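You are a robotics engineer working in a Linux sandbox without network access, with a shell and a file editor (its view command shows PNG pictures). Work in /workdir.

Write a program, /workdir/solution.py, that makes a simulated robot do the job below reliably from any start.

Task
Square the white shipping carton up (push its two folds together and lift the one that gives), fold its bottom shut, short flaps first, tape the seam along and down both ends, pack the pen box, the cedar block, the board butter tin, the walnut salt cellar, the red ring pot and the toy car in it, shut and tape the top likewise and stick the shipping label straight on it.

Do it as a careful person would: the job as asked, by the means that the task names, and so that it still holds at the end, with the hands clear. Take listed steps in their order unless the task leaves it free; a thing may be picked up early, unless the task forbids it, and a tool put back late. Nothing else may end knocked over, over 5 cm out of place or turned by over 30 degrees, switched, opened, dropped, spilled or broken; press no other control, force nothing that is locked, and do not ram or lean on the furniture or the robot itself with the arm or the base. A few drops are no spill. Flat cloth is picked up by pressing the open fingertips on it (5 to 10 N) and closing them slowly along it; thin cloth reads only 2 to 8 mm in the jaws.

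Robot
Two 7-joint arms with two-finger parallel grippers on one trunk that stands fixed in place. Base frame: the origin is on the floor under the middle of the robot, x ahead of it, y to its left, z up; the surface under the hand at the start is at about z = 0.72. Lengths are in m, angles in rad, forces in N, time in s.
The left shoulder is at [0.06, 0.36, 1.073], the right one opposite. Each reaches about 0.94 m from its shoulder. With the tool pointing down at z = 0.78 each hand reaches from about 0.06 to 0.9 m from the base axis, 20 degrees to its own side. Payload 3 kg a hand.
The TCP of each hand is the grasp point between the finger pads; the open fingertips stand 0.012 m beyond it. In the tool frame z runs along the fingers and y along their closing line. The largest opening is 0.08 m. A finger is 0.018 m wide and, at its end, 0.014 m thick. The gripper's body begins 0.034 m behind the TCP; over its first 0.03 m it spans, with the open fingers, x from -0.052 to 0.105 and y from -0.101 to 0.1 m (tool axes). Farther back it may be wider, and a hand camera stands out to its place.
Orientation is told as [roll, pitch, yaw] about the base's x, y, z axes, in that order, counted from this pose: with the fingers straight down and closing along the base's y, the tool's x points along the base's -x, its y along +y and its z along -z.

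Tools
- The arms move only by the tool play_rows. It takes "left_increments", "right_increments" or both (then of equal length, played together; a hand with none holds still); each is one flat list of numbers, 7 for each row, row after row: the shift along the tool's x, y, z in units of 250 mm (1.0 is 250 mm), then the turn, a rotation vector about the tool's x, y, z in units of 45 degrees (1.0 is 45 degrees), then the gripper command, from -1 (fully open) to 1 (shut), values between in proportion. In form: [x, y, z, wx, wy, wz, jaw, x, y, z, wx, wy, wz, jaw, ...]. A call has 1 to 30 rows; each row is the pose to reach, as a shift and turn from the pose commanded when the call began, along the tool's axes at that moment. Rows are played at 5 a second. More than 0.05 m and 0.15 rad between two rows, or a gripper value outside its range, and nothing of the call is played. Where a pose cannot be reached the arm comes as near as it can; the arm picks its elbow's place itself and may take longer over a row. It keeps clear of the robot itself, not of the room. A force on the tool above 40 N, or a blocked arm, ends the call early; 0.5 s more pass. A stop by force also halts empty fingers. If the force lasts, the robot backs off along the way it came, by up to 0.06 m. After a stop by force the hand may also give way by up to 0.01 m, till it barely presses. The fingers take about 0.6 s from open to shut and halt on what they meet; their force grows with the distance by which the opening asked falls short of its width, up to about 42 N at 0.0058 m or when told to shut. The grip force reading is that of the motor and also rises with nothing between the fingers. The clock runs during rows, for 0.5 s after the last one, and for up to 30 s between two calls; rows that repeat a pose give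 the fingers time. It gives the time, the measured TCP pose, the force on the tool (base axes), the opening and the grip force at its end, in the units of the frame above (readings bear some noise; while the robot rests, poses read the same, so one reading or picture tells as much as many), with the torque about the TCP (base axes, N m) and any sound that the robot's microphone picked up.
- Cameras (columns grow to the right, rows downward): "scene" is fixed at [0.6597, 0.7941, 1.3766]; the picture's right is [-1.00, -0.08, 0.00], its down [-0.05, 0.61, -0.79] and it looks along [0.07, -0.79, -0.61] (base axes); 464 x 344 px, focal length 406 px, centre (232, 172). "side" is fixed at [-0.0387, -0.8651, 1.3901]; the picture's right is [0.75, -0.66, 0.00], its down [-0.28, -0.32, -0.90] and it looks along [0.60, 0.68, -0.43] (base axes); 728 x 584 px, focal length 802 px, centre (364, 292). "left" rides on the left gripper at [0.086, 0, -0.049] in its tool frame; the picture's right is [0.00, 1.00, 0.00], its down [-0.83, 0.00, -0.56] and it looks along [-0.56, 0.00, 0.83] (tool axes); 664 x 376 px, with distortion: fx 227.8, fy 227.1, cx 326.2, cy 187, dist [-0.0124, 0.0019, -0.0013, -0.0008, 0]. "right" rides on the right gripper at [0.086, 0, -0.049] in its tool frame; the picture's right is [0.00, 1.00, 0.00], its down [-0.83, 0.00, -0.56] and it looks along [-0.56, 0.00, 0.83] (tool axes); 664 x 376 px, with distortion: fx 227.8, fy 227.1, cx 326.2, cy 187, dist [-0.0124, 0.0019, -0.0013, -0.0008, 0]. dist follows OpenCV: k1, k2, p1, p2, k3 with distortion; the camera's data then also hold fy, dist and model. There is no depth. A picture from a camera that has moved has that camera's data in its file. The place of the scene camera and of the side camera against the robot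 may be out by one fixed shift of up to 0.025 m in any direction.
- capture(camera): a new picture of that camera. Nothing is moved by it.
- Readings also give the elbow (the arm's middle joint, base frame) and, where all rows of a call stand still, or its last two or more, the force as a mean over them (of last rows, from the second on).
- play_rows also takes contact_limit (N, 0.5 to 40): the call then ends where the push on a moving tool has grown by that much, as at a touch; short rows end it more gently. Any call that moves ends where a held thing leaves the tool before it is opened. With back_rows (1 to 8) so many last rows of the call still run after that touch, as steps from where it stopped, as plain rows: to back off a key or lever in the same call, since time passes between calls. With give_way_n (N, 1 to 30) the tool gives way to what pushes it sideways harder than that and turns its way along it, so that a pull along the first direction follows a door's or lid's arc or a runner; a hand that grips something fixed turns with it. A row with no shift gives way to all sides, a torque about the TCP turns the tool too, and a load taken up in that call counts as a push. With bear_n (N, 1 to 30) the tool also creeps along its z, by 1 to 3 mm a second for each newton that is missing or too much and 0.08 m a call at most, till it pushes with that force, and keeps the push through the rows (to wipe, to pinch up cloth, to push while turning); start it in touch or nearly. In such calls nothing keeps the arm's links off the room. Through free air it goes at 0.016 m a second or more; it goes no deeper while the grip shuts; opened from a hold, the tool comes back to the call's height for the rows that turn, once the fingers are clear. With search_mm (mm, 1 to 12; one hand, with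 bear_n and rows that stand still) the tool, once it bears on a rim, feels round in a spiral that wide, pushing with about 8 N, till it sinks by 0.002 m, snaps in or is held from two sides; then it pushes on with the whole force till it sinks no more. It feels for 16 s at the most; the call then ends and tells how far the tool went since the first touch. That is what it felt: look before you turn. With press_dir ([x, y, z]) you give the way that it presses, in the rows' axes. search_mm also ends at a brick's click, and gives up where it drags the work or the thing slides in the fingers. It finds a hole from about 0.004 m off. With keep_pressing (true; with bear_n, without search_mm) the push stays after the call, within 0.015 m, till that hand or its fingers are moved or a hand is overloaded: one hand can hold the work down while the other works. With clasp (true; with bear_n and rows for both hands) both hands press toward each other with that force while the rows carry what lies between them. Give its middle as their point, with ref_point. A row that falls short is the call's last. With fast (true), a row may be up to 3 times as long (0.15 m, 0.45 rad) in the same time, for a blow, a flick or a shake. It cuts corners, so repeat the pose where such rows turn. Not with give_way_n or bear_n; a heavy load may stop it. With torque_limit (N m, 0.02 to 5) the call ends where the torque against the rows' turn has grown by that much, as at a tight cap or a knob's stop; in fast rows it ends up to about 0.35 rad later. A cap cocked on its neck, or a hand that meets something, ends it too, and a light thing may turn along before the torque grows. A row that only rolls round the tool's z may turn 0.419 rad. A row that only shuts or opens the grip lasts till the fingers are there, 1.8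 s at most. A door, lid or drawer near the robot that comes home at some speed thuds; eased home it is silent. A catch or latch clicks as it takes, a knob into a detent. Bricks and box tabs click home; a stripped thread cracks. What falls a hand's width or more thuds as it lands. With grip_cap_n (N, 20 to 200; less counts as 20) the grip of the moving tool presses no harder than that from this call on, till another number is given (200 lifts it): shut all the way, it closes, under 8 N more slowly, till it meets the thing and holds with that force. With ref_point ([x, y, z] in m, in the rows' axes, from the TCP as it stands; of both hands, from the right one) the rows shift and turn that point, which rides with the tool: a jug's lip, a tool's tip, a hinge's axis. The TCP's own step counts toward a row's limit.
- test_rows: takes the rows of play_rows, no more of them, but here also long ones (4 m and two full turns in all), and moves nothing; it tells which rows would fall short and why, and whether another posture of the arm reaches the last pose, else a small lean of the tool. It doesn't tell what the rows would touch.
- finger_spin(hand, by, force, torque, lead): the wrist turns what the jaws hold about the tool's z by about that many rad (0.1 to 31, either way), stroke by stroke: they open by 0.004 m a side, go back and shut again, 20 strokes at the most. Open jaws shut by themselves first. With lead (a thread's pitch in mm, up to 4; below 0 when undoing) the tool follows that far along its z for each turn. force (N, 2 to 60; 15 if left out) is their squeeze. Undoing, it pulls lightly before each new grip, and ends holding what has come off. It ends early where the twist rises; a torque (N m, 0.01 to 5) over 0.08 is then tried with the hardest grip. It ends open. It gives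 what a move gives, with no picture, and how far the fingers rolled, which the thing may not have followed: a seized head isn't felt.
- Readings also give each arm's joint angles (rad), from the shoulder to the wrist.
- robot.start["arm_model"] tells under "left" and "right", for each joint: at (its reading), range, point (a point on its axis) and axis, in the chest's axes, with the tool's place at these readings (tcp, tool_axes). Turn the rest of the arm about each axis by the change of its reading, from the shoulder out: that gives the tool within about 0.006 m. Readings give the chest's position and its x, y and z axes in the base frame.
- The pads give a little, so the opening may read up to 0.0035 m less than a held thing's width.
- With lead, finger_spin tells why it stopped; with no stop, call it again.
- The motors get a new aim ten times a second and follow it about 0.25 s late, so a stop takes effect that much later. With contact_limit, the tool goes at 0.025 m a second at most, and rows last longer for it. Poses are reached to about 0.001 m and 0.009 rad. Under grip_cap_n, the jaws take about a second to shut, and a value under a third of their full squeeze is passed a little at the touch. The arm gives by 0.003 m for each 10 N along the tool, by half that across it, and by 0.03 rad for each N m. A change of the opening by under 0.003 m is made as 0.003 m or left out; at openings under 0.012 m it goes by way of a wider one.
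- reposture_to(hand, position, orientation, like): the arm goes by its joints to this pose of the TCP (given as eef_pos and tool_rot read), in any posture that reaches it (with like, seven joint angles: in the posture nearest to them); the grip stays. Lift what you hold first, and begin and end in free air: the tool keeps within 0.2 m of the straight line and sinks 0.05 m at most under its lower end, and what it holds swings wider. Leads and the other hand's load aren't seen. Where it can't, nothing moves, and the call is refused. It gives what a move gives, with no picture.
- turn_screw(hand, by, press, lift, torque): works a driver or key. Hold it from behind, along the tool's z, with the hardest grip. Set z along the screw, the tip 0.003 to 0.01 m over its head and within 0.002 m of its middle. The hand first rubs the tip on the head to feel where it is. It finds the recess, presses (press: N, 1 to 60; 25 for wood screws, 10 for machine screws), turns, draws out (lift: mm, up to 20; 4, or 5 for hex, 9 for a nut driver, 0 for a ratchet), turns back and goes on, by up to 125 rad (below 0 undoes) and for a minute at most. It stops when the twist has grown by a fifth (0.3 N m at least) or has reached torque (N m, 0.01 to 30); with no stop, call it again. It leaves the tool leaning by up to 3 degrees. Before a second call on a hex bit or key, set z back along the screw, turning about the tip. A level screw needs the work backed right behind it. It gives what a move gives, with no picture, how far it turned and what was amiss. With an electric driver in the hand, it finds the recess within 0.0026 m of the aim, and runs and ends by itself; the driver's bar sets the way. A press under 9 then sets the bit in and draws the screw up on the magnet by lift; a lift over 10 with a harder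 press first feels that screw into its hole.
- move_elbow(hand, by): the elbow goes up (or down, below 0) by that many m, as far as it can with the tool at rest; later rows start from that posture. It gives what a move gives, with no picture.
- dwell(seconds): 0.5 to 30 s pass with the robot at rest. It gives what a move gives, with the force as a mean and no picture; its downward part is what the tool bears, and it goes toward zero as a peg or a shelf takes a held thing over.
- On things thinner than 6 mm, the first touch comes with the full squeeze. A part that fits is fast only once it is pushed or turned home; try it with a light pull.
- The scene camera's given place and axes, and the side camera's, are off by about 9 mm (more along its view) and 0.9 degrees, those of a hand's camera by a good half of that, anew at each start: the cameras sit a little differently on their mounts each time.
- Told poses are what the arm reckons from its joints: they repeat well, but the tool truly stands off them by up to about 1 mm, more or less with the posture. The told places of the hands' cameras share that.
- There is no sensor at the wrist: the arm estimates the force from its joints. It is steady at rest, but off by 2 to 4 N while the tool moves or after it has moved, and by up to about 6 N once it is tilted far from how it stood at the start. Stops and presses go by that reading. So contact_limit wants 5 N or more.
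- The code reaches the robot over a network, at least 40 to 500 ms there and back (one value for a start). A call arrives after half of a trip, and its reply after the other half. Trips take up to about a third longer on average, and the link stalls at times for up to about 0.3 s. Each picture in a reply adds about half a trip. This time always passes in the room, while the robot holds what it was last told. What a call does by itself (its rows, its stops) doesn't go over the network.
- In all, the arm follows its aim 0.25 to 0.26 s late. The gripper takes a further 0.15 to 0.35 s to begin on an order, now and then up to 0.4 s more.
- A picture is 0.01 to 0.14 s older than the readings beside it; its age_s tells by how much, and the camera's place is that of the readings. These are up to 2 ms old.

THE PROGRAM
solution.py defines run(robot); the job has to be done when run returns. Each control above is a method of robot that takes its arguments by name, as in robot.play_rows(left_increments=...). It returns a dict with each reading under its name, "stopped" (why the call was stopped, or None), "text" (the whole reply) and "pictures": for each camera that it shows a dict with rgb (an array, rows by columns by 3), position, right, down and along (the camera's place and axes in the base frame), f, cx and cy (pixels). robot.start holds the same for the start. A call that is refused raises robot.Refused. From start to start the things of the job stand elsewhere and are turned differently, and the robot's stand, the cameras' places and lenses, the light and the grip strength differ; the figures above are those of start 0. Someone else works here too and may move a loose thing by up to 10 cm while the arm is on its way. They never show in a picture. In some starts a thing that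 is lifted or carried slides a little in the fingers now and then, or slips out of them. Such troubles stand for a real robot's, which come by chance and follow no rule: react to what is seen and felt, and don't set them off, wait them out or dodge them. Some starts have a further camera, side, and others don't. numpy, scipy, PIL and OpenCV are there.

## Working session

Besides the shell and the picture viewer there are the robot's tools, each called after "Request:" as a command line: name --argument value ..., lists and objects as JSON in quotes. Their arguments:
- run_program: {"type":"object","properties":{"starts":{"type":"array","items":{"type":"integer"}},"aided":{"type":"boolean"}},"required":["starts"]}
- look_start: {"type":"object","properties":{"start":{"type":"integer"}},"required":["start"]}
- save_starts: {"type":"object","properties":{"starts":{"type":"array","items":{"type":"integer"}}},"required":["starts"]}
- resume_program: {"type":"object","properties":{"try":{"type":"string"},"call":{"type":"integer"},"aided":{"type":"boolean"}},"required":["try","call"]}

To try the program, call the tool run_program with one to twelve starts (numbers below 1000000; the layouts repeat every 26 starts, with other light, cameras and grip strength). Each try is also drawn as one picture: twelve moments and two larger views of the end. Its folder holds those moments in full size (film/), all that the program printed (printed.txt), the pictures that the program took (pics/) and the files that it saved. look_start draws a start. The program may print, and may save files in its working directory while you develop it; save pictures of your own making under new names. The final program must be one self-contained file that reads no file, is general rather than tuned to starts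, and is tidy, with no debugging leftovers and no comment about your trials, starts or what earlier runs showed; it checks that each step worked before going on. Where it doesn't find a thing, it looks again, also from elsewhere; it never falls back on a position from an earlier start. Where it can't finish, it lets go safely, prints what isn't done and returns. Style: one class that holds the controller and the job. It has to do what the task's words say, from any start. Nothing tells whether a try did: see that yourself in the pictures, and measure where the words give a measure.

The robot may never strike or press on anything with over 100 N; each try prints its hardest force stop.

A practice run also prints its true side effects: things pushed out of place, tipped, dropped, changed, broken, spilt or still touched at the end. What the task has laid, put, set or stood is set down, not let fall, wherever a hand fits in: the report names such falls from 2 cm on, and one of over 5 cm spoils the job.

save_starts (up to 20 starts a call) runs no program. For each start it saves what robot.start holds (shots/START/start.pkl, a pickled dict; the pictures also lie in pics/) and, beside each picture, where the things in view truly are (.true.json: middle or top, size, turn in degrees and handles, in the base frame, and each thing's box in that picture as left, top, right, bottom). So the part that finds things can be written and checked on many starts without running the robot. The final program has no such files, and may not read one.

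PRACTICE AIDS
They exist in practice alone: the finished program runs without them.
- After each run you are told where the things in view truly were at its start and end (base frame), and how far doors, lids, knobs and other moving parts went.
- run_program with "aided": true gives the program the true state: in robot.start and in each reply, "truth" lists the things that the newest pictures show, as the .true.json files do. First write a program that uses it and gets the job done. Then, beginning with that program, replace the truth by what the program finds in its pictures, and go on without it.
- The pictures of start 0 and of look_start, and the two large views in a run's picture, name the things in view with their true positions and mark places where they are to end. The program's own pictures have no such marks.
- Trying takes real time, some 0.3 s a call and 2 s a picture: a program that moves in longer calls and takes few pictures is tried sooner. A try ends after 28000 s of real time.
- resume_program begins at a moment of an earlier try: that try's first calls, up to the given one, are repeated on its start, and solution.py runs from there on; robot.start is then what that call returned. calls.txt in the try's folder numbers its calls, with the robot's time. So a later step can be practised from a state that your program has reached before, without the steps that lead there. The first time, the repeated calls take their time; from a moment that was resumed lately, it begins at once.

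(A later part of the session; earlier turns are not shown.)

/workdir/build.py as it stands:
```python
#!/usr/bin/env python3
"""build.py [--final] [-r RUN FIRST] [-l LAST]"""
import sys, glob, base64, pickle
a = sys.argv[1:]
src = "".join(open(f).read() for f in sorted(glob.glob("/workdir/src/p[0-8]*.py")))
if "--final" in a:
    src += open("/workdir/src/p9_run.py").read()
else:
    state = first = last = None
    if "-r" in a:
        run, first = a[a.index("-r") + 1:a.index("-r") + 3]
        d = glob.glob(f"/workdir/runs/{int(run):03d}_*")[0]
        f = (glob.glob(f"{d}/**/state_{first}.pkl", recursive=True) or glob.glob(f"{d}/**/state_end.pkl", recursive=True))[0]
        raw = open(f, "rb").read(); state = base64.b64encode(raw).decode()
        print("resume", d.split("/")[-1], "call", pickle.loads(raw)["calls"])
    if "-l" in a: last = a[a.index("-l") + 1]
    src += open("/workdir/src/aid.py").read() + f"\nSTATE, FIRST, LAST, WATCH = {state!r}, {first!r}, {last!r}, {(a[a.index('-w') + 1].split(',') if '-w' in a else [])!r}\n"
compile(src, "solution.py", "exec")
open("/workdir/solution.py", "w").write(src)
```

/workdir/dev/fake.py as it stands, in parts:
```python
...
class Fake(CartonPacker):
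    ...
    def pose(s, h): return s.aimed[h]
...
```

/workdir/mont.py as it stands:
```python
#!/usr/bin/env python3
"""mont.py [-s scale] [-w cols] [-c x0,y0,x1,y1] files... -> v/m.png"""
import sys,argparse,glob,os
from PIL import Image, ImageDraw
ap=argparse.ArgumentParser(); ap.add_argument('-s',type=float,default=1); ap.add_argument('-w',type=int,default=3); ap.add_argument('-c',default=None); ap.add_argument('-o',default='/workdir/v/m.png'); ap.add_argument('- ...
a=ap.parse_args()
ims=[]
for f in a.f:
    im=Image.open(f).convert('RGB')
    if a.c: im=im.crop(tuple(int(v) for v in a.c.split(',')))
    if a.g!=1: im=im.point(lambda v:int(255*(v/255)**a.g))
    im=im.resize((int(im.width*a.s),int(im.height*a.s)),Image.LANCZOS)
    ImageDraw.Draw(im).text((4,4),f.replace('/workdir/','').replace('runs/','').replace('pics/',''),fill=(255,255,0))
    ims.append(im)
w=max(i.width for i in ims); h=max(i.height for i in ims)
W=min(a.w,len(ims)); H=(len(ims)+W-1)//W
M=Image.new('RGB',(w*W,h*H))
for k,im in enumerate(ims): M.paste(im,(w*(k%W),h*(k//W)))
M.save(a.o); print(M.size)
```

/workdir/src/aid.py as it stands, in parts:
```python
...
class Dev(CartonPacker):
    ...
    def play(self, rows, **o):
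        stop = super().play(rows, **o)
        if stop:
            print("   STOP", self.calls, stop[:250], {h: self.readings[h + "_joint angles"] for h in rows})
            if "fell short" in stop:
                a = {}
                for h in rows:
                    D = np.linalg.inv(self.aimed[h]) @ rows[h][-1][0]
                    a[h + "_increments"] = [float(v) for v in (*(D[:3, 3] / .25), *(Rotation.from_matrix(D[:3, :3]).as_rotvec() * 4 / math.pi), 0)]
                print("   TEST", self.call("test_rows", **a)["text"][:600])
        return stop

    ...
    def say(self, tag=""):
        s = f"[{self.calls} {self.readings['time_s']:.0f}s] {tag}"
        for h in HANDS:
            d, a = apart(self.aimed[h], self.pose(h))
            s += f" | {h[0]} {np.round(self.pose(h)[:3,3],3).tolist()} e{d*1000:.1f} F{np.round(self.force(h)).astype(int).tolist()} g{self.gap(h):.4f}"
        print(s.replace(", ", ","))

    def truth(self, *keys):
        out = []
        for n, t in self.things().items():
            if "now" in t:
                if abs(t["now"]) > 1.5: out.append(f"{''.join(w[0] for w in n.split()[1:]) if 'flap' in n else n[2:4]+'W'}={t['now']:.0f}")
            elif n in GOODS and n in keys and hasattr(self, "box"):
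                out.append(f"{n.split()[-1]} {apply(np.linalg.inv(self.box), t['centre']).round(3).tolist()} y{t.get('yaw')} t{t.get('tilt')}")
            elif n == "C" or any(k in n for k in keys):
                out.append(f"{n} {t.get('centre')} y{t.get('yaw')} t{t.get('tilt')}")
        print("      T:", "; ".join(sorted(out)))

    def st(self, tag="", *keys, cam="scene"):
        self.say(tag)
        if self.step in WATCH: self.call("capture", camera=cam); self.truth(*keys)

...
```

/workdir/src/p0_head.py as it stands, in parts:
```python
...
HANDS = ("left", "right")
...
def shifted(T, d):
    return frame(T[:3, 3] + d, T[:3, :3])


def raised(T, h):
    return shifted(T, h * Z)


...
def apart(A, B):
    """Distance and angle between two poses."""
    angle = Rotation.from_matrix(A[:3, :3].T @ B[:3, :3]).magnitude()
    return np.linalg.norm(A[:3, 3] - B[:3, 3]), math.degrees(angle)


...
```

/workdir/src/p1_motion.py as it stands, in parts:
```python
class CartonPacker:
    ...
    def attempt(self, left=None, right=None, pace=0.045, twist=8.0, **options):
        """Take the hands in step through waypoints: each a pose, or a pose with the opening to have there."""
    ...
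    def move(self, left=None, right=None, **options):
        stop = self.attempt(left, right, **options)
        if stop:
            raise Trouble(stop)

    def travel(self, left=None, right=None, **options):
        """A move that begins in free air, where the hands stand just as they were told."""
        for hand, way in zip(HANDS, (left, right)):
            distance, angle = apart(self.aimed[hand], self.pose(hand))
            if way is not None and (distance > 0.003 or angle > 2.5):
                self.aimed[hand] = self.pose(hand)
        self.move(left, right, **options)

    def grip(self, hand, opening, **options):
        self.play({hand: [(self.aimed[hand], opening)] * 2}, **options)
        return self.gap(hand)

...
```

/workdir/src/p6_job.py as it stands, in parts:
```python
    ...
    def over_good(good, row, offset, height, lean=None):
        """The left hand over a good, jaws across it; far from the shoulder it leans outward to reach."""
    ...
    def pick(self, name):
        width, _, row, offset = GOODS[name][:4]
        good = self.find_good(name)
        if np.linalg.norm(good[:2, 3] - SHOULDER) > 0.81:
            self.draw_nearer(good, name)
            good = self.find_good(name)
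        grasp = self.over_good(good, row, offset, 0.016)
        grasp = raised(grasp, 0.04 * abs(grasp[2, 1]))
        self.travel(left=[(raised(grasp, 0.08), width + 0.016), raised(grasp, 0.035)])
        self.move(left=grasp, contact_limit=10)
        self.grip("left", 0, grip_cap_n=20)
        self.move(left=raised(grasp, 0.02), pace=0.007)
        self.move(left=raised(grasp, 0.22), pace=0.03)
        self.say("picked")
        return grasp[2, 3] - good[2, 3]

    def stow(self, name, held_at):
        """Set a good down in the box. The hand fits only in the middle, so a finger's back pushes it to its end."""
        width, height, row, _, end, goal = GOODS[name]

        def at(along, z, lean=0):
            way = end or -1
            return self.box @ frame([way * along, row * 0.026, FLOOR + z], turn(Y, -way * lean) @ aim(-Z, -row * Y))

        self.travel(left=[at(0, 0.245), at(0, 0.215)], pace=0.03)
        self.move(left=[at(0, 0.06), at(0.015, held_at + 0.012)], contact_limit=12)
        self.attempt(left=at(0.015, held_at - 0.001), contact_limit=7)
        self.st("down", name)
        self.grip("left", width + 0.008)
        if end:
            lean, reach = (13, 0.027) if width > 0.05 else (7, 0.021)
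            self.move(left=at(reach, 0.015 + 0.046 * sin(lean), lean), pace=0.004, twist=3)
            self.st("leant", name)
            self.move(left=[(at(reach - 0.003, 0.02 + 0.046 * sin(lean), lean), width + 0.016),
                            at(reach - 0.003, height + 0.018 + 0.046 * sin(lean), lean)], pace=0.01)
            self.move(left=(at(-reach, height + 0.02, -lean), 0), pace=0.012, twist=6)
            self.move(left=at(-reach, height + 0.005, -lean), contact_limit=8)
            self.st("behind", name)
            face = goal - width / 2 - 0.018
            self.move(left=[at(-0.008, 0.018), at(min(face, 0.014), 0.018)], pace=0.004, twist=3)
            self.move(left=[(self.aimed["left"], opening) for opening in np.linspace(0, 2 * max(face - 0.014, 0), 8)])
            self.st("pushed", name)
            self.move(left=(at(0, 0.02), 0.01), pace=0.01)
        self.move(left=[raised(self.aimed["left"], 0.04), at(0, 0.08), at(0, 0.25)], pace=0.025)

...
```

Request:
resume_program --try "045_start1" --call 172 --aided true

```text
start 1: the program ran to its end; ended at 388 s after 18 calls; force stops 0; side effects: wj carton front top is still touched; wj carton left is still touched; wj carton back top is still touched; wj carton right top is still touched; wj butter does not stay where it was left; picture: runs/046_start1/film.png
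truly, at the start (base frame, m): white shipping carton middle [0.728, -0.021, 0.722], turned -104.0 degrees; pen box middle [0.925, 0.225, 0.747], turned -89.0 degrees; white shipping carton inside top [0.685, -0.01, 0.808], turned -104.0 degrees; cedar block middle [0.758, 0.182, 0.746], turned -93.0 degrees; board butter tin middle [0.843, 0.273, 0.748], turned -90.0 degrees; walnut salt cellar middle [0.843, 0.179, 0.753], turned -90.0 degrees; red ring pot middle [0.758, 0.276, 0.752], turned -90.0 degrees; toy car middle [0.683, 0.227, 0.752], turned -86.0 degrees; shipping label middle [0.926, -0.286, 0.795], turned -102.0 degrees; white shipping carton back bottom flap middle [0.596, -0.162, 0.732], turned to 0.0 degrees (shut 90.0, open 0.0); white shipping carton right bottom flap middle [0.591, -0.197, 0.725], turned to -0.0 degrees (shut 90.0, open 0.0); white shipping carton back wall middle [0.687, -0.185, 0.732], turned to 178.0 degrees (shut 90.0, open 0.0); white shipping carton front bottom flap middle [0.637, 0.002, 0.722], turned to 0.0 degrees (shut 90.0, open 0.0); white shipping carton right wall middle [0.678, -0.22, 0.725], turned to 2.0 degrees (shut 90.0, open 0.0); white shipping carton left bottom flap middle [0.65, 0.036, 0.729], turned to 0.0 degrees (shut 90.0, open 0.0); order board middle [0.803, 0.226, 0.727], turned -90.0 degrees
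truly, at the end (base frame, m): white shipping carton middle [0.65, -0.164, 0.778], turned 169.0 degrees; pen box middle [0.925, 0.225, 0.747], turned -89.0 degrees; cedar block middle [0.758, 0.182, 0.746], turned -93.0 degrees; board butter tin middle [0.695, -0.055, 0.746], turned -101.0 degrees; walnut salt cellar middle [0.843, 0.179, 0.753], turned -90.0 degrees; red ring pot middle [0.758, 0.276, 0.752], turned -90.0 degrees; toy car middle [0.683, 0.227, 0.752], turned -86.0 degrees; shipping label middle [0.926, -0.286, 0.795], turned -102.0 degrees; white shipping carton back bottom flap middle [0.678, -0.036, 0.728], turned to 90.2 degrees (shut 90.0, open 0.0); white shipping carton left bottom flap middle [0.746, -0.094, 0.736], turned to 89.9 degrees (shut 90.0, open 0.0); white shipping carton back wall middle [0.683, 0.007, 0.779], turned to 90.3 degrees (shut 90.0, open 0.0); white shipping carton front bottom flap middle [0.661, -0.122, 0.728], turned to 90.2 degrees (shut 90.0, open 0.0); white shipping carton left wall middle [0.786, -0.102, 0.785], turned to 89.7 degrees (shut 90.0, open 0.0); white shipping carton back top flap middle [0.678, 0.007, 0.872], turned to 0.3 degrees (shut 90.0, open 0.0); white shipping carton left top flap middle [0.781, -0.101, 0.875], turned to 0.0 degrees (shut 90.0, open 0.0); white shipping carton right wall middle [0.547, -0.055, 0.772], turned to 89.7 degrees (shut 90.0, open 0.0)
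truly, parts that move: white shipping carton back bottom flap turns from 90 (shut) to 0 (open) degrees: 0 at the start, 0 to 90.3 on the way, 90.2 at the end; white shipping carton right bottom flap turns from 90 (shut) to 0 (open) degrees: -0 at the start, -0 to 90 on the way, 89.9 at the end; white shipping carton back wall turns from 90 (shut) to 0 (open) degrees: 178 at the start, 90.2 to 178 on the way, 90.3 at the end; white shipping carton front bottom flap turns from 90 (shut) to 0 (open) degrees: 0 at the start, 0 to 90.3 on the way, 90.2 at the end; white shipping carton right wall turns from 90 (shut) to 0 (open) degrees: 2 at the start, 2 to 89.8 on the way, 89.7 at the end; white shipping carton left bottom flap turns from 90 (shut) to 0 (open) degrees: 0 at the start, 0 to 90 on the way, 89.9 at the end; white shipping carton left wall turns from 90 (shut) to 0 (open) degrees: 89.8 at the start, 89.7 to 89.8 on the way, 89.7 at the end; white shipping carton front top flap turns from 90 (shut) to 0 (open) degrees: 0.9 at the start, 0.9 to 0.9 on the way, 0.9 at the end
== pack call=172 t=355 real=0
   spot board butter tin 0.79 [0.8428 0.274 ] -90.0 ([0.843, 0.273], -90.0)
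[183 371s] picked | l [0.842,0.27,0.974] e0.7 F[-1,1,0] g0.0536 | r [0.571,-0.236,1.041] e0.3 F[1,1,0] g0.0800
   STOP 186 stopped in row 1 (left hand): the force on the tool changed by as much as was asked; the commanded pose now lies on the row's line, as far along as the tool got {'left': [0.691, 1.108, -0.157, 1.176, 0.183, 0.869, 1.874]}
[186 384s] down | l [0.688,-0.055,0.749] e0.0 F[1,2,1] g0.0536 | r [0.571,-0.237,1.041] e0.2 F[-1,-1,0] g0.0800
      T: C [0.654, -0.164, 0.772] y169.0 t90; baW=90; bbf=90; fbf=90; lbf=90; leW=90; riW=90; tin [0.014, 0.03, 0.022] y-102.0 t5
   STOP 189 stopped in row 5 (left hand): the arm was blocked (forearm on something outside); the commanded pose is now the measured one {'left': [0.731, 1.049, -0.188, 1.302, 0.171, 0.67, 1.894]}
TROUBLE stopped in row 5 (left hand): the arm was blocked (forearm on something outside); the commanded pose is now the measured one ['pack:969', 'stow:948', 'move:231']
[189 387s] trouble | l [0.697,-0.06,0.762] e0.0 F[-8,6,-2] g0.0617 | r [0.57,-0.237,1.041] e0.4 F[0,0,0] g0.0800
      T: C [0.65, -0.164, 0.779] y169.0 t90; baW=90; bbf=90; fbf=90; lbf=90; leW=90; riW=90
== end call=190 t=387 real=35
```

```bash
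cd /workdir; ls runs/046_start1 runs/046_start1/pics | tr '\n' ' '; python3 - <<'E'
from PIL import Image
im=Image.open('/workdir/runs/046_start1/film.png'); print(im.size)
w,h=im.size; im.crop((0,int(h*.55),w,h)).save('/workdir/v/m.png')
E
```

```text
runs/046_start1: calls.txt film film.png pics printed.txt solution.py state_pack.pkl view_175_left.pkl view_178_left.pkl  runs/046_start1/pics: 210_right.json 210_right.png 213_left.json 213_left.png 216_left.json 216_left.png 226_scene.json 226_scene.png 229_scene.json 229_scene.png (1280, 1000)
```

View /workdir/v/m.png

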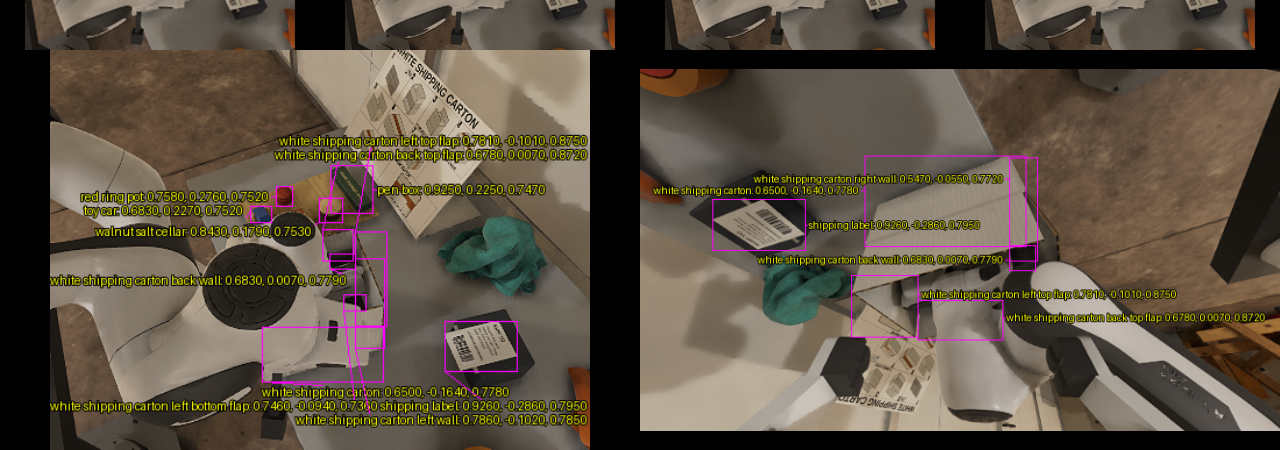

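```bash
cd /workdir; python3 - <<'E'
s=open('src/p6_job.py').read()
a=s.index('        self.travel(left=[at(0, 0.245)'); b=s.index('            face = goal')
s=s[:a]+'''        self.travel(left=[at(0, 0.245), at(0, 0.215)], pace=0.03)
        self.move(left=[at(0, 0.06), at(0.016, held_at + 0.012)], contact_limit=12)
        self.attempt(left=at(0.016, held_at - 0.001), contact_limit=8)
        self.st("down", name)
        self.grip("left", width + 0.008)
        if end:
            if end < 0:
                self.move(left=at(0.022, 0.024, 7), pace=0.004, twist=3)
            here = raised(self.aimed["left"], 0.002)
            self.move(left=[(shifted(here, -0.002 * end * self.box[:3, 0]), width + 0.016), at(0.014, height + 0.02)], pace=0.01)
            lean, reach = (17, 0.031) if width > 0.05 else (11, 0.025) if end > 0 else (7, 0.022)
            self.move(left=(at(-reach, height + 0.023, -lean), 0), pace=0.012, twist=6)
            self.move(left=at(-reach, height + 0.007, -lean), contact_limit=8)
            self.st("behind", name)
'''+s[b:]
s=s.replace("[at(-0.008, 0.018), at(min(face, 0.014), 0.018)]","[at(-0.008, 0.022), at(min(face, 0.014), 0.021)]").replace("(at(0, 0.02), 0.01)","(at(0, 0.023), 0.01)")
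s=s.replace("self.over_good(good, row, offset, 0.016)\n        grasp = raised(grasp, 0.04 * abs(grasp[2, 1]))","self.over_good(good, row, offset, 0.02)")
open('src/p6_job.py','w').write(s)
s=open('src/aid.py').read()
s=s.replace('''            elif n == "C" or any(k in n for k in keys):''','''            elif (n == "C" and self.step != "pack") or any(k in n for k in keys):''').replace('''if abs(t["now"]) > 1.5: out''','''if abs(t["now"]) > 1.5 and abs(t["now"] - 90) > 1.5: out''')
s=s.replace('''        for h in HANDS:
            d, a = apart(self.aimed[h], self.pose(h))
            s +=''','''        for h in HANDS[:1 if self.step == "pack" else 2]:
            d, a = apart(self.aimed[h], self.pose(h))
            s +=''')
s=s.replace('''print("   STOP", self.calls, stop[:250], {h: self.readings[h + "_joint angles"] for h in rows})''','''print("   STOP", self.calls, stop[:130], {h: self.readings[h + "_joint angles"] for h in rows} if "short" in stop else "")''')
open('src/aid.py','w').write(s)
E
python3 dev/fake.py 2>&1 | grep -v -e tight -e ==; python3 build.py -r 45 pack -l pack -w pack
```

```text
resume 045_start1 call 172
```

Request:
resume_program --try "045_start1" --call 172 --aided true

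```text
start 1: the program ran to its end; ended at 390 s after 20 calls; force stops 0; side effects: none; picture: runs/047_start1/film.png
truly, at the start (base frame, m): white shipping carton middle [0.728, -0.021, 0.722], turned -104.0 degrees; pen box middle [0.925, 0.225, 0.747], turned -89.0 degrees; white shipping carton inside top [0.685, -0.01, 0.808], turned -104.0 degrees; cedar block middle [0.758, 0.182, 0.746], turned -93.0 degrees; board butter tin middle [0.843, 0.273, 0.748], turned -90.0 degrees; walnut salt cellar middle [0.843, 0.179, 0.753], turned -90.0 degrees; red ring pot middle [0.758, 0.276, 0.752], turned -90.0 degrees; toy car middle [0.683, 0.227, 0.752], turned -86.0 degrees; shipping label middle [0.926, -0.286, 0.795], turned -102.0 degrees; white shipping carton back bottom flap middle [0.596, -0.162, 0.732], turned to 0.0 degrees (shut 90.0, open 0.0); white shipping carton right bottom flap middle [0.591, -0.197, 0.725], turned to -0.0 degrees (shut 90.0, open 0.0); white shipping carton back wall middle [0.687, -0.185, 0.732], turned to 178.0 degrees (shut 90.0, open 0.0); white shipping carton front bottom flap middle [0.637, 0.002, 0.722], turned to 0.0 degrees (shut 90.0, open 0.0); white shipping carton right wall middle [0.678, -0.22, 0.725], turned to 2.0 degrees (shut 90.0, open 0.0); white shipping carton left bottom flap middle [0.65, 0.036, 0.729], turned to 0.0 degrees (shut 90.0, open 0.0); order board middle [0.803, 0.226, 0.727], turned -90.0 degrees
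truly, at the end (base frame, m): white shipping carton middle [0.654, -0.164, 0.772], turned 169.0 degrees; pen box middle [0.925, 0.225, 0.747], turned -89.0 degrees; cedar block middle [0.758, 0.182, 0.746], turned -93.0 degrees; board butter tin middle [0.687, -0.052, 0.739], turned -102.0 degrees; walnut salt cellar middle [0.843, 0.179, 0.753], turned -90.0 degrees; red ring pot middle [0.758, 0.276, 0.752], turned -90.0 degrees; toy car middle [0.683, 0.227, 0.752], turned -86.0 degrees; shipping label middle [0.926, -0.286, 0.795], turned -102.0 degrees; white shipping carton back wall middle [0.686, 0.007, 0.772], turned to 90.3 degrees (shut 90.0, open 0.0); white shipping carton front bottom flap middle [0.662, -0.121, 0.722], turned to 90.2 degrees (shut 90.0, open 0.0); white shipping carton right wall middle [0.55, -0.056, 0.772], turned to 89.7 degrees (shut 90.0, open 0.0); white shipping carton back top flap middle [0.686, 0.006, 0.866], turned to 0.7 degrees (shut 90.0, open 0.0); white shipping carton left bottom flap middle [0.747, -0.093, 0.726], turned to 89.9 degrees (shut 90.0, open 0.0); white shipping carton right top flap middle [0.55, -0.056, 0.862], turned to -0.0 degrees (shut 90.0, open 0.0); white shipping carton front top flap middle [0.654, -0.164, 0.866], turned to 0.5 degrees (shut 90.0, open 0.0); white shipping carton left wall middle [0.789, -0.101, 0.772], turned to 89.7 degrees (shut 90.0, open 0.0)
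truly, parts that move: white shipping carton back bottom flap turns from 90 (shut) to 0 (open) degrees: 0 at the start, 0 to 0 on the way, 0 at the end; white shipping carton right bottom flap turns from 90 (shut) to 0 (open) degrees: -0 at the start, -0 to 89.9 on the way, 89.9 at the end; white shipping carton back wall turns from 90 (shut) to 0 (open) degrees: 178 at the start, 90.3 to 178 on the way, 90.3 at the end; white shipping carton front bottom flap turns from 90 (shut) to 0 (open) degrees: 0 at the start, 0 to 90.2 on the way, 90.2 at the end; white shipping carton right wall turns from 90 (shut) to 0 (open) degrees: 2 at the start, 2 to 89.7 on the way, 89.7 at the end; white shipping carton left bottom flap turns from 90 (shut) to 0 (open) degrees: 0 at the start, 0 to 89.9 on the way, 89.9 at the end; white shipping carton front top flap turns from 90 (shut) to 0 (open) degrees: 0.9 at the start, 0.5 to 0.9 on the way, 0.5 at the end; white shipping carton back top flap turns from 90 (shut) to 0 (open) degrees: 0.7 at the start, 0.7 to 0.7 on the way, 0.7 at the end
== pack call=172 t=355 real=0
   spot board butter tin 0.8 [0.8427 0.274 ] -90.0 ([0.843, 0.273], -90.0)
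[183 371s] picked | l [0.843,0.27,0.975] e0.2 F[0,1,0] g0.0536
[186 384s] down | l [0.689,-0.056,0.748] e2.2 F[1,2,4] g0.0536
      T: tin [0.016, 0.03, 0.022] y-102.0 t4
   STOP 191 stopped in row 1 (left hand): the force on the tool changed by as much as was asked; the commanded pose now lies on the row's line 
TROUBLE stopped in row 1 (left hand): the force on the tool changed by as much as was asked; the commanded pose now lies on the row's line, as far along as the tool got ['pack:968', 'stow:952', 'move:231']
[191 390s] trouble | l [0.643,-0.047,0.77] e0.0 F[0,1,3] g0.0143
      T: 
== end call=192 t=390 real=37
```

```bash
cd /workdir; python3 - <<'E'
s=open('src/p6_job.py').read()
s=s.replace('''            self.move(left=at(-reach, height + 0.007''','''            self.grip("left", 0)
            self.move(left=at(-reach, height + 0.007''')
s=s.replace('''        self.move(left=grasp, contact_limit=10)''','''        self.grip("left", width + 0.016)
        self.move(left=grasp, contact_limit=10)''')
open('src/p6_job.py','w').write(s)
E
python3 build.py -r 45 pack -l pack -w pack
```

```text
resume 045_start1 call 172
```

Request:
resume_program --try "045_start1" --call 172 --aided true

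```text
start 1: the program ran to its end; ended at 484 s after 78 calls; force stops 0; side effects: none; picture: runs/048_start1/film.png
truly, at the start (base frame, m): white shipping carton middle [0.728, -0.021, 0.722], turned -104.0 degrees; pen box middle [0.925, 0.225, 0.747], turned -89.0 degrees; white shipping carton inside top [0.685, -0.01, 0.808], turned -104.0 degrees; cedar block middle [0.758, 0.182, 0.746], turned -93.0 degrees; board butter tin middle [0.843, 0.273, 0.748], turned -90.0 degrees; walnut salt cellar middle [0.843, 0.179, 0.753], turned -90.0 degrees; red ring pot middle [0.758, 0.276, 0.752], turned -90.0 degrees; toy car middle [0.683, 0.227, 0.752], turned -86.0 degrees; shipping label middle [0.926, -0.286, 0.795], turned -102.0 degrees; white shipping carton back bottom flap middle [0.596, -0.162, 0.732], turned to 0.0 degrees (shut 90.0, open 0.0); white shipping carton right bottom flap middle [0.591, -0.197, 0.725], turned to -0.0 degrees (shut 90.0, open 0.0); white shipping carton back wall middle [0.687, -0.185, 0.732], turned to 178.0 degrees (shut 90.0, open 0.0); white shipping carton front bottom flap middle [0.637, 0.002, 0.722], turned to 0.0 degrees (shut 90.0, open 0.0); white shipping carton right wall middle [0.678, -0.22, 0.725], turned to 2.0 degrees (shut 90.0, open 0.0); white shipping carton left bottom flap middle [0.65, 0.036, 0.729], turned to 0.0 degrees (shut 90.0, open 0.0); order board middle [0.803, 0.226, 0.727], turned -90.0 degrees
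truly, at the end (base frame, m): white shipping carton middle [0.663, -0.167, 0.772], turned 170.0 degrees; pen box middle [0.925, 0.225, 0.747], turned -89.0 degrees; cedar block middle [0.758, 0.182, 0.746], turned -93.0 degrees; board butter tin middle [0.762, -0.071, 0.74], turned -115.0 degrees; walnut salt cellar middle [0.75, -0.126, 0.746], turned -97.0 degrees; red ring pot middle [0.758, 0.276, 0.752], turned -90.0 degrees; toy car middle [0.609, 0.099, 0.739], turned 173.0 degrees; shipping label middle [0.926, -0.286, 0.795], turned -102.0 degrees; white shipping carton back top flap middle [0.692, 0.004, 0.866], turned to 0.7 degrees (shut 90.0, open 0.0); white shipping carton right top flap middle [0.557, -0.06, 0.862], turned to -1.5 degrees (shut 90.0, open 0.0); white shipping carton front top flap middle [0.663, -0.167, 0.866], turned to 0.6 degrees (shut 90.0, open 0.0); white shipping carton back wall middle [0.693, 0.004, 0.772], turned to 90.3 degrees (shut 90.0, open 0.0); white shipping carton left top flap middle [0.798, -0.103, 0.862], turned to 0.0 degrees (shut 90.0, open 0.0); white shipping carton right wall middle [0.558, -0.06, 0.772], turned to 89.7 degrees (shut 90.0, open 0.0); white shipping carton back bottom flap middle [0.685, -0.038, 0.722], turned to 90.1 degrees (shut 90.0, open 0.0); white shipping carton left wall middle [0.798, -0.103, 0.772], turned to 89.7 degrees (shut 90.0, open 0.0)
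truly, parts that move: white shipping carton back bottom flap turns from 90 (shut) to 0 (open) degrees: 0 at the start, 0 to 90.2 on the way, 90.1 at the end; white shipping carton right bottom flap turns from 90 (shut) to 0 (open) degrees: -0 at the start, -0 to 89.9 on the way, 89.9 at the end; white shipping carton back wall turns from 90 (shut) to 0 (open) degrees: 178 at the start, 90.3 to 178 on the way, 90.3 at the end; white shipping carton front bottom flap turns from 90 (shut) to 0 (open) degrees: 0 at the start, 0 to 90.2 on the way, 90.1 at the end; white shipping carton right wall turns from 90 (shut) to 0 (open) degrees: 2 at the start, 2 to 89.7 on the way, 89.7 at the end; white shipping carton left bottom flap turns from 90 (shut) to 0 (open) degrees: 0 at the start, 0 to 89.9 on the way, 89.9 at the end; white shipping carton front top flap turns from 90 (shut) to 0 (open) degrees: 0.9 at the start, 0.6 to 0.9 on the way, 0.6 at the end; white shipping carton back top flap turns from 90 (shut) to 0 (open) degrees: 0.7 at the start, 0.7 to 0.7 on the way, 0.7 at the end
== pack call=172 t=355 real=0
   spot board butter tin 0.8 [0.8427 0.2739] -90.0 ([0.843, 0.273], -90.0)
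[184 372s] picked | l [0.842,0.27,0.974] e0.8 F[0,2,0] g0.0536
   STOP 187 stopped in row 1 (left hand): the force on the tool changed by as much as was asked; the commanded pose now lies on the row's line 
[187 386s] down | l [0.689,-0.055,0.749] e0.0 F[0,0,2] g0.0536
      T: tin [0.015, 0.03, 0.022] y-102.0 t5
[193 392s] behind | l [0.642,-0.047,0.76] e0.8 F[0,0,2] g0.0000
      T: tin [0.015, 0.03, 0.019] y-102.0 t4
[196 399s] pushed | l [0.686,-0.057,0.749] e1.1 F[-2,1,1] g0.0580
      T: tin [0.083, 0.025, 0.02] y-116.0 t0
   fit [ 0.6693 -0.0793] [-10.9, 90.1, 1.2, 0.4, 1.0, 0.3] 0.86
   true [ 0.67  -0.079] -11 [0.6, 0.0, 0.7, -0.0]
   spot walnut salt cellar 0.89 [0.8414 0.1795] -90.0 ([0.843, 0.179], -90.0)
[216 426s] picked | l [0.841,0.182,0.975] e1.4 F[0,2,1] g0.0561
[219 440s] down | l [0.68,-0.109,0.749] e2.7 F[-3,3,3] g0.0561
      T: cellar [0.016, -0.03, 0.028] y-101.0 t7
[225 447s] behind | l [0.634,-0.1,0.769] e0.8 F[0,1,3] g0.0000
      T: cellar [0.01, -0.03, 0.022] y-102.0 t0
[228 453s] pushed | l [0.677,-0.108,0.748] e1.2 F[-2,1,2] g0.0570
      T: cellar [0.088, -0.031, 0.026] y-96.0 t0
   fit [ 0.6776 -0.0811] [-10.2, 90.1, 1.2, 0.1, 1.0, -0.6] 0.86
   true [ 0.678 -0.081] -10 [0.6, 0.0, 0.7, -1.5]
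   spot toy car 0.92 [0.6823 0.2261] -87.5 ([0.683, 0.227], -86.0)
[248 482s] picked | l [0.682,0.219,0.975] e1.3 F[-2,2,0] g0.0260
      249 ['heard: thud']
   STOP 249 stopped in row 7 (left hand): the held thing left the tool; the commanded pose is now the measured one 
TROUBLE stopped in row 7 (left hand): the held thing left the tool; the commanded pose is now the measured one ['pack:970', 'stow:941', 'travel:239', 'move:231']
[249 484s] trouble | l [0.682,0.03,0.973] e0.0 F[-1,2,1] g0.0180
      T: 
== end call=250 t=484 real=124
```

```bash
cd /workdir; ls runs/048_start1/pics | grep png | tr '\n' ' '; P=runs/048_start1/pics; python3 mont.py -w 2 $(ls $P/*_left.png | tail -3 | head -1) $(ls $P/*_right.png | tail -1) $(ls $P/*_left.png | tail -1) $(ls $P/*_scene.png | tail -1)
```

```text
211_right.png 214_left.png 217_left.png 228_scene.png 234_scene.png 237_scene.png 243_left.png 244_right.png 247_left.png 250_left.png 261_scene.png 267_scene.png 270_scene.png 276_left.png 277_right.png 280_left.png 283_left.png 292_scene.png (1328, 752)
```

View /workdir/v/m.png

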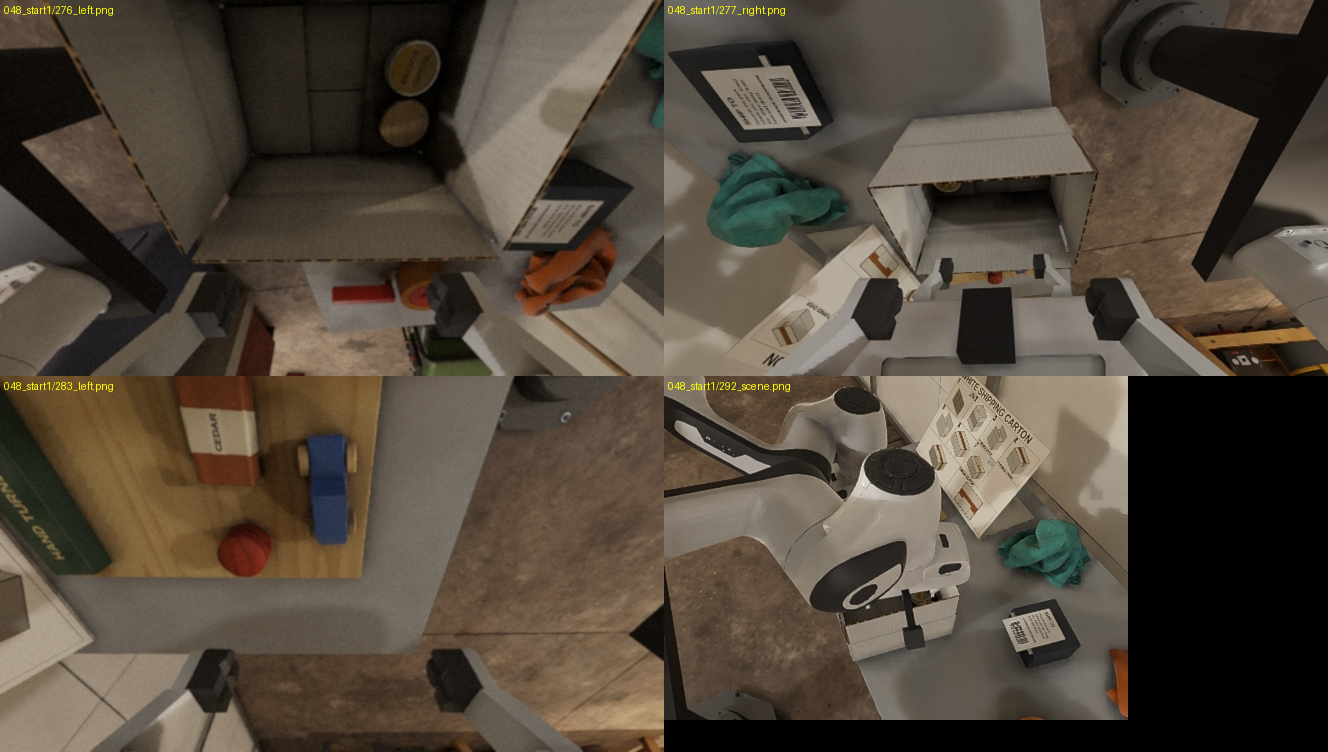

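```bash
cd /workdir; cat dev/e18.py; cut -c1-200 runs/033_start9/printed.txt | tail -12;  cut -c1-200 runs/034_start9/printed.txt | tail -14; ls runs/034_start9/pics | grep png | tr '\n' ' '; python3 mont.py -w 3 -c 130,0,560,330 $(ls runs/034_start9/pics/*_left.png | tail -7 | head -6)
```

```text
def run(robot):
    b = Base(robot)
    def st(t='',cams=('left',)):
        b.say(t)
        for cam in cams: b.shot(cam)
        print('    ',[(n,t['centre'],t.get('size'),t.get('yaw'),t.get('tilt'),t.get('foot_top_z')) for n,t in b.things().items() if 'label' in n])
    def up(T,h): return frame(T[:3,3]+Z*h,T[:3,:3])
    th=math.radians(30); z=np.array([math.cos(th),0,-math.sin(th)])
    R=aim(z,x=-Y)
    def P(x,zz=0.797): return frame([x,-0.32,zz],R)
    b.go(left=frame([0.74,-0.06,0.86],aim([0.35,-0.75,-0.55],x=-Z*0+np.array([0,-0.5,0.8]))),right=frame([0.6,-0.32,1.0],DOWN))
    repose(b,'right',P(0.78,0.93))
    b.go(right=P(0.84),jaws=dict(right=0.025)); st('pre')
    b.go(right=P(0.874),step=0.01); st('at')
    b.grip(right=0,opts=dict(grip_cap_n=20)); b.grip(right=0); st('pinched')
    b.go(right=P(0.86,0.81),step=0.005); st('pull')
    b.go(right=P(0.82,0.85),step=0.01); st('pull2',('left','side'))
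repose right None [-0.88, 0.888, 1.004, 1.847, -2.525, 0.471, 0.325] [0.0008 0.0046]
[9.4] pre | l p=[0.74, -0.059, 0.86] e=0.8/0.005 F=[2.8, -2.9, 2.0] g=0.0800 | r p=[0.839, -0.32, 0.797] e=0.6/0.005 F=[-1.3, 0.5, 0.0] g=0.0250
     [('shipping label', [0.924, -0.32, 0.795], [0.076, 0.114, 0.0], -90.0, 0, [0.794, 0.796]), ('label feeder', [0.95, -0.32, 0.757], [0.12, 0.118, 0.075], -90.0, 0, [0.72, 0.795])]
[10.9] at | l p=[0.74, -0.06, 0.86] e=0.4/0.006 F=[2.9, -3.1, 2.1] g=0.0800 | r p=[0.874, -0.32, 0.797] e=0.5/0.003 F=[-2.3, -0.8, 0.4] g=0.0250
     [('shipping label', [0.924, -0.32, 0.795], [0.076, 0.114, 0.0], -90.0, 0, [0.794, 0.796]), ('label feeder', [0.95, -0.32, 0.757], [0.12, 0.118, 0.075], -90.0, 0, [0.72, 0.795])]
[12.9] pinched | l p=[0.74, -0.06, 0.86] e=0.6/0.004 F=[2.9, -3.4, 1.9] g=0.0800 | r p=[0.874, -0.32, 0.804] e=7.4/0.021 F=[-5.2, -0.9, 14.4] g=0.0040
     [('shipping label', [0.925, -0.32, 0.8], [0.076, 0.114, 0.0], -90.0, 0, [0.795, 0.806]), ('label feeder', [0.95, -0.32, 0.757], [0.12, 0.118, 0.075], -90.0, 0, [0.72, 0.795])]
[14.3] pull | l p=[0.74, -0.06, 0.86] e=0.2/0.004 F=[3.1, -2.9, 1.8] g=0.0800 | r p=[0.86, -0.32, 0.812] e=1.6/0.009 F=[0.1, 1.3, 3.8] g=0.0004
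     [('shipping label', [0.898, -0.32, 0.824], [0.076, 0.114, 0.0], -90.0, 57, [0.795, 0.854]), ('label feeder', [0.95, -0.32, 0.757], [0.12, 0.118, 0.075], -90.0, 0, [0.72, 0.795])]
[16.1] pull2 | l p=[0.74, -0.06, 0.86] e=0.2/0.004 F=[2.8, -3.3, 2.4] g=0.0800 | r p=[0.82, -0.32, 0.85] e=0.7/0.002 F=[-1.4, 0.5, 0.2] g=0.0004
     [('shipping label', [0.869, -0.32, 0.823], [0.076, 0.114, 0.0], -90.0, 30, [0.795, 0.85]), ('label feeder', [0.95, -0.32, 0.757], [0.12, 0.118, 0.075], -90.0, 0, [0.72, 0.795])]
[18.7] over | l p=[0.74, 0.059, 0.82] e=1.1/0.008 F=[1.7, -3.9, -0.4] g=0.0800 | r p=[0.7, -0.17, 0.881] e=1.0/0.007 F=[-2.3, -2.0, -0.1] g=0.0004
     [([0.737, -0.17, 0.839], -90.0, 51, [0.796, 0.882])]
[20.9] near | l p=[0.74, 0.06, 0.82] e=0.4/0.009 F=[2.0, -4.1, -0.5] g=0.0800 | r p=[0.7, -0.17, 0.809] e=0.9/0.006 F=[-2.2, 0.0, 2.0] g=0.0004
     [([0.743, -0.17, 0.771], -90.0, 43, [0.733, 0.809])]
[22.6] touch | l p=[0.74, 0.06, 0.82] e=0.5/0.009 F=[2.0, -4.1, -0.5] g=0.0800 | r p=[0.7, -0.17, 0.801] e=1.5/0.006 F=[-0.6, -0.9, 0.8] g=0.0004
     [([0.745, -0.17, 0.768], -90.0, 38, [0.733, 0.802])]
[23.8] open | l p=[0.74, 0.06, 0.82] e=0.5/0.009 F=[2.0, -4.2, -0.4] g=0.0800 | r p=[0.7, -0.17, 0.801] e=1.5/0.006 F=[-0.6, -0.9, 0.9] g=0.0123
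     [([0.743, -0.169, 0.765], -90.0, 35, [0.733, 0.798])]
[26.0] lower | l p=[0.74, 0.06, 0.82] e=0.4/0.009 F=[1.8, -4.0, -0.3] g=0.0800 | r p=[0.685, -0.169, 0.776] e=1.0/0.002 F=[-0.6, -0.9, 0.3] g=0.0204
     [([0.731, -0.17, 0.752], -90.0, 19, [0.733, 0.771])]
[27.5] lower2 | l p=[0.74, 0.06, 0.82] e=0.4/0.009 F=[1.9, -4.1, -0.2] g=0.0800 | r p=[0.679, -0.17, 0.763] e=1.3/0.003 F=[-0.6, -0.8, -0.3] g=0.0204
     [([0.725, -0.17, 0.746], -91.0, 13, [0.733, 0.759])]
[29.7] out | l p=[0.74, 0.06, 0.82] e=0.5/0.008 F=[2.4, -4.3, -0.1] g=0.0800 | r p=[0.65, -0.17, 0.767] e=1.7/0.004 F=[-1.3, 0.3, 0.2] g=0.0204
     [([0.696, -0.17, 0.748], -91.0, 15, [0.733, 0.762])]
017_side.png 019_left.png 022_left.png 024_left.png 026_left.png 029_left.png 031_left.png 033_left.png (1290, 660)
```

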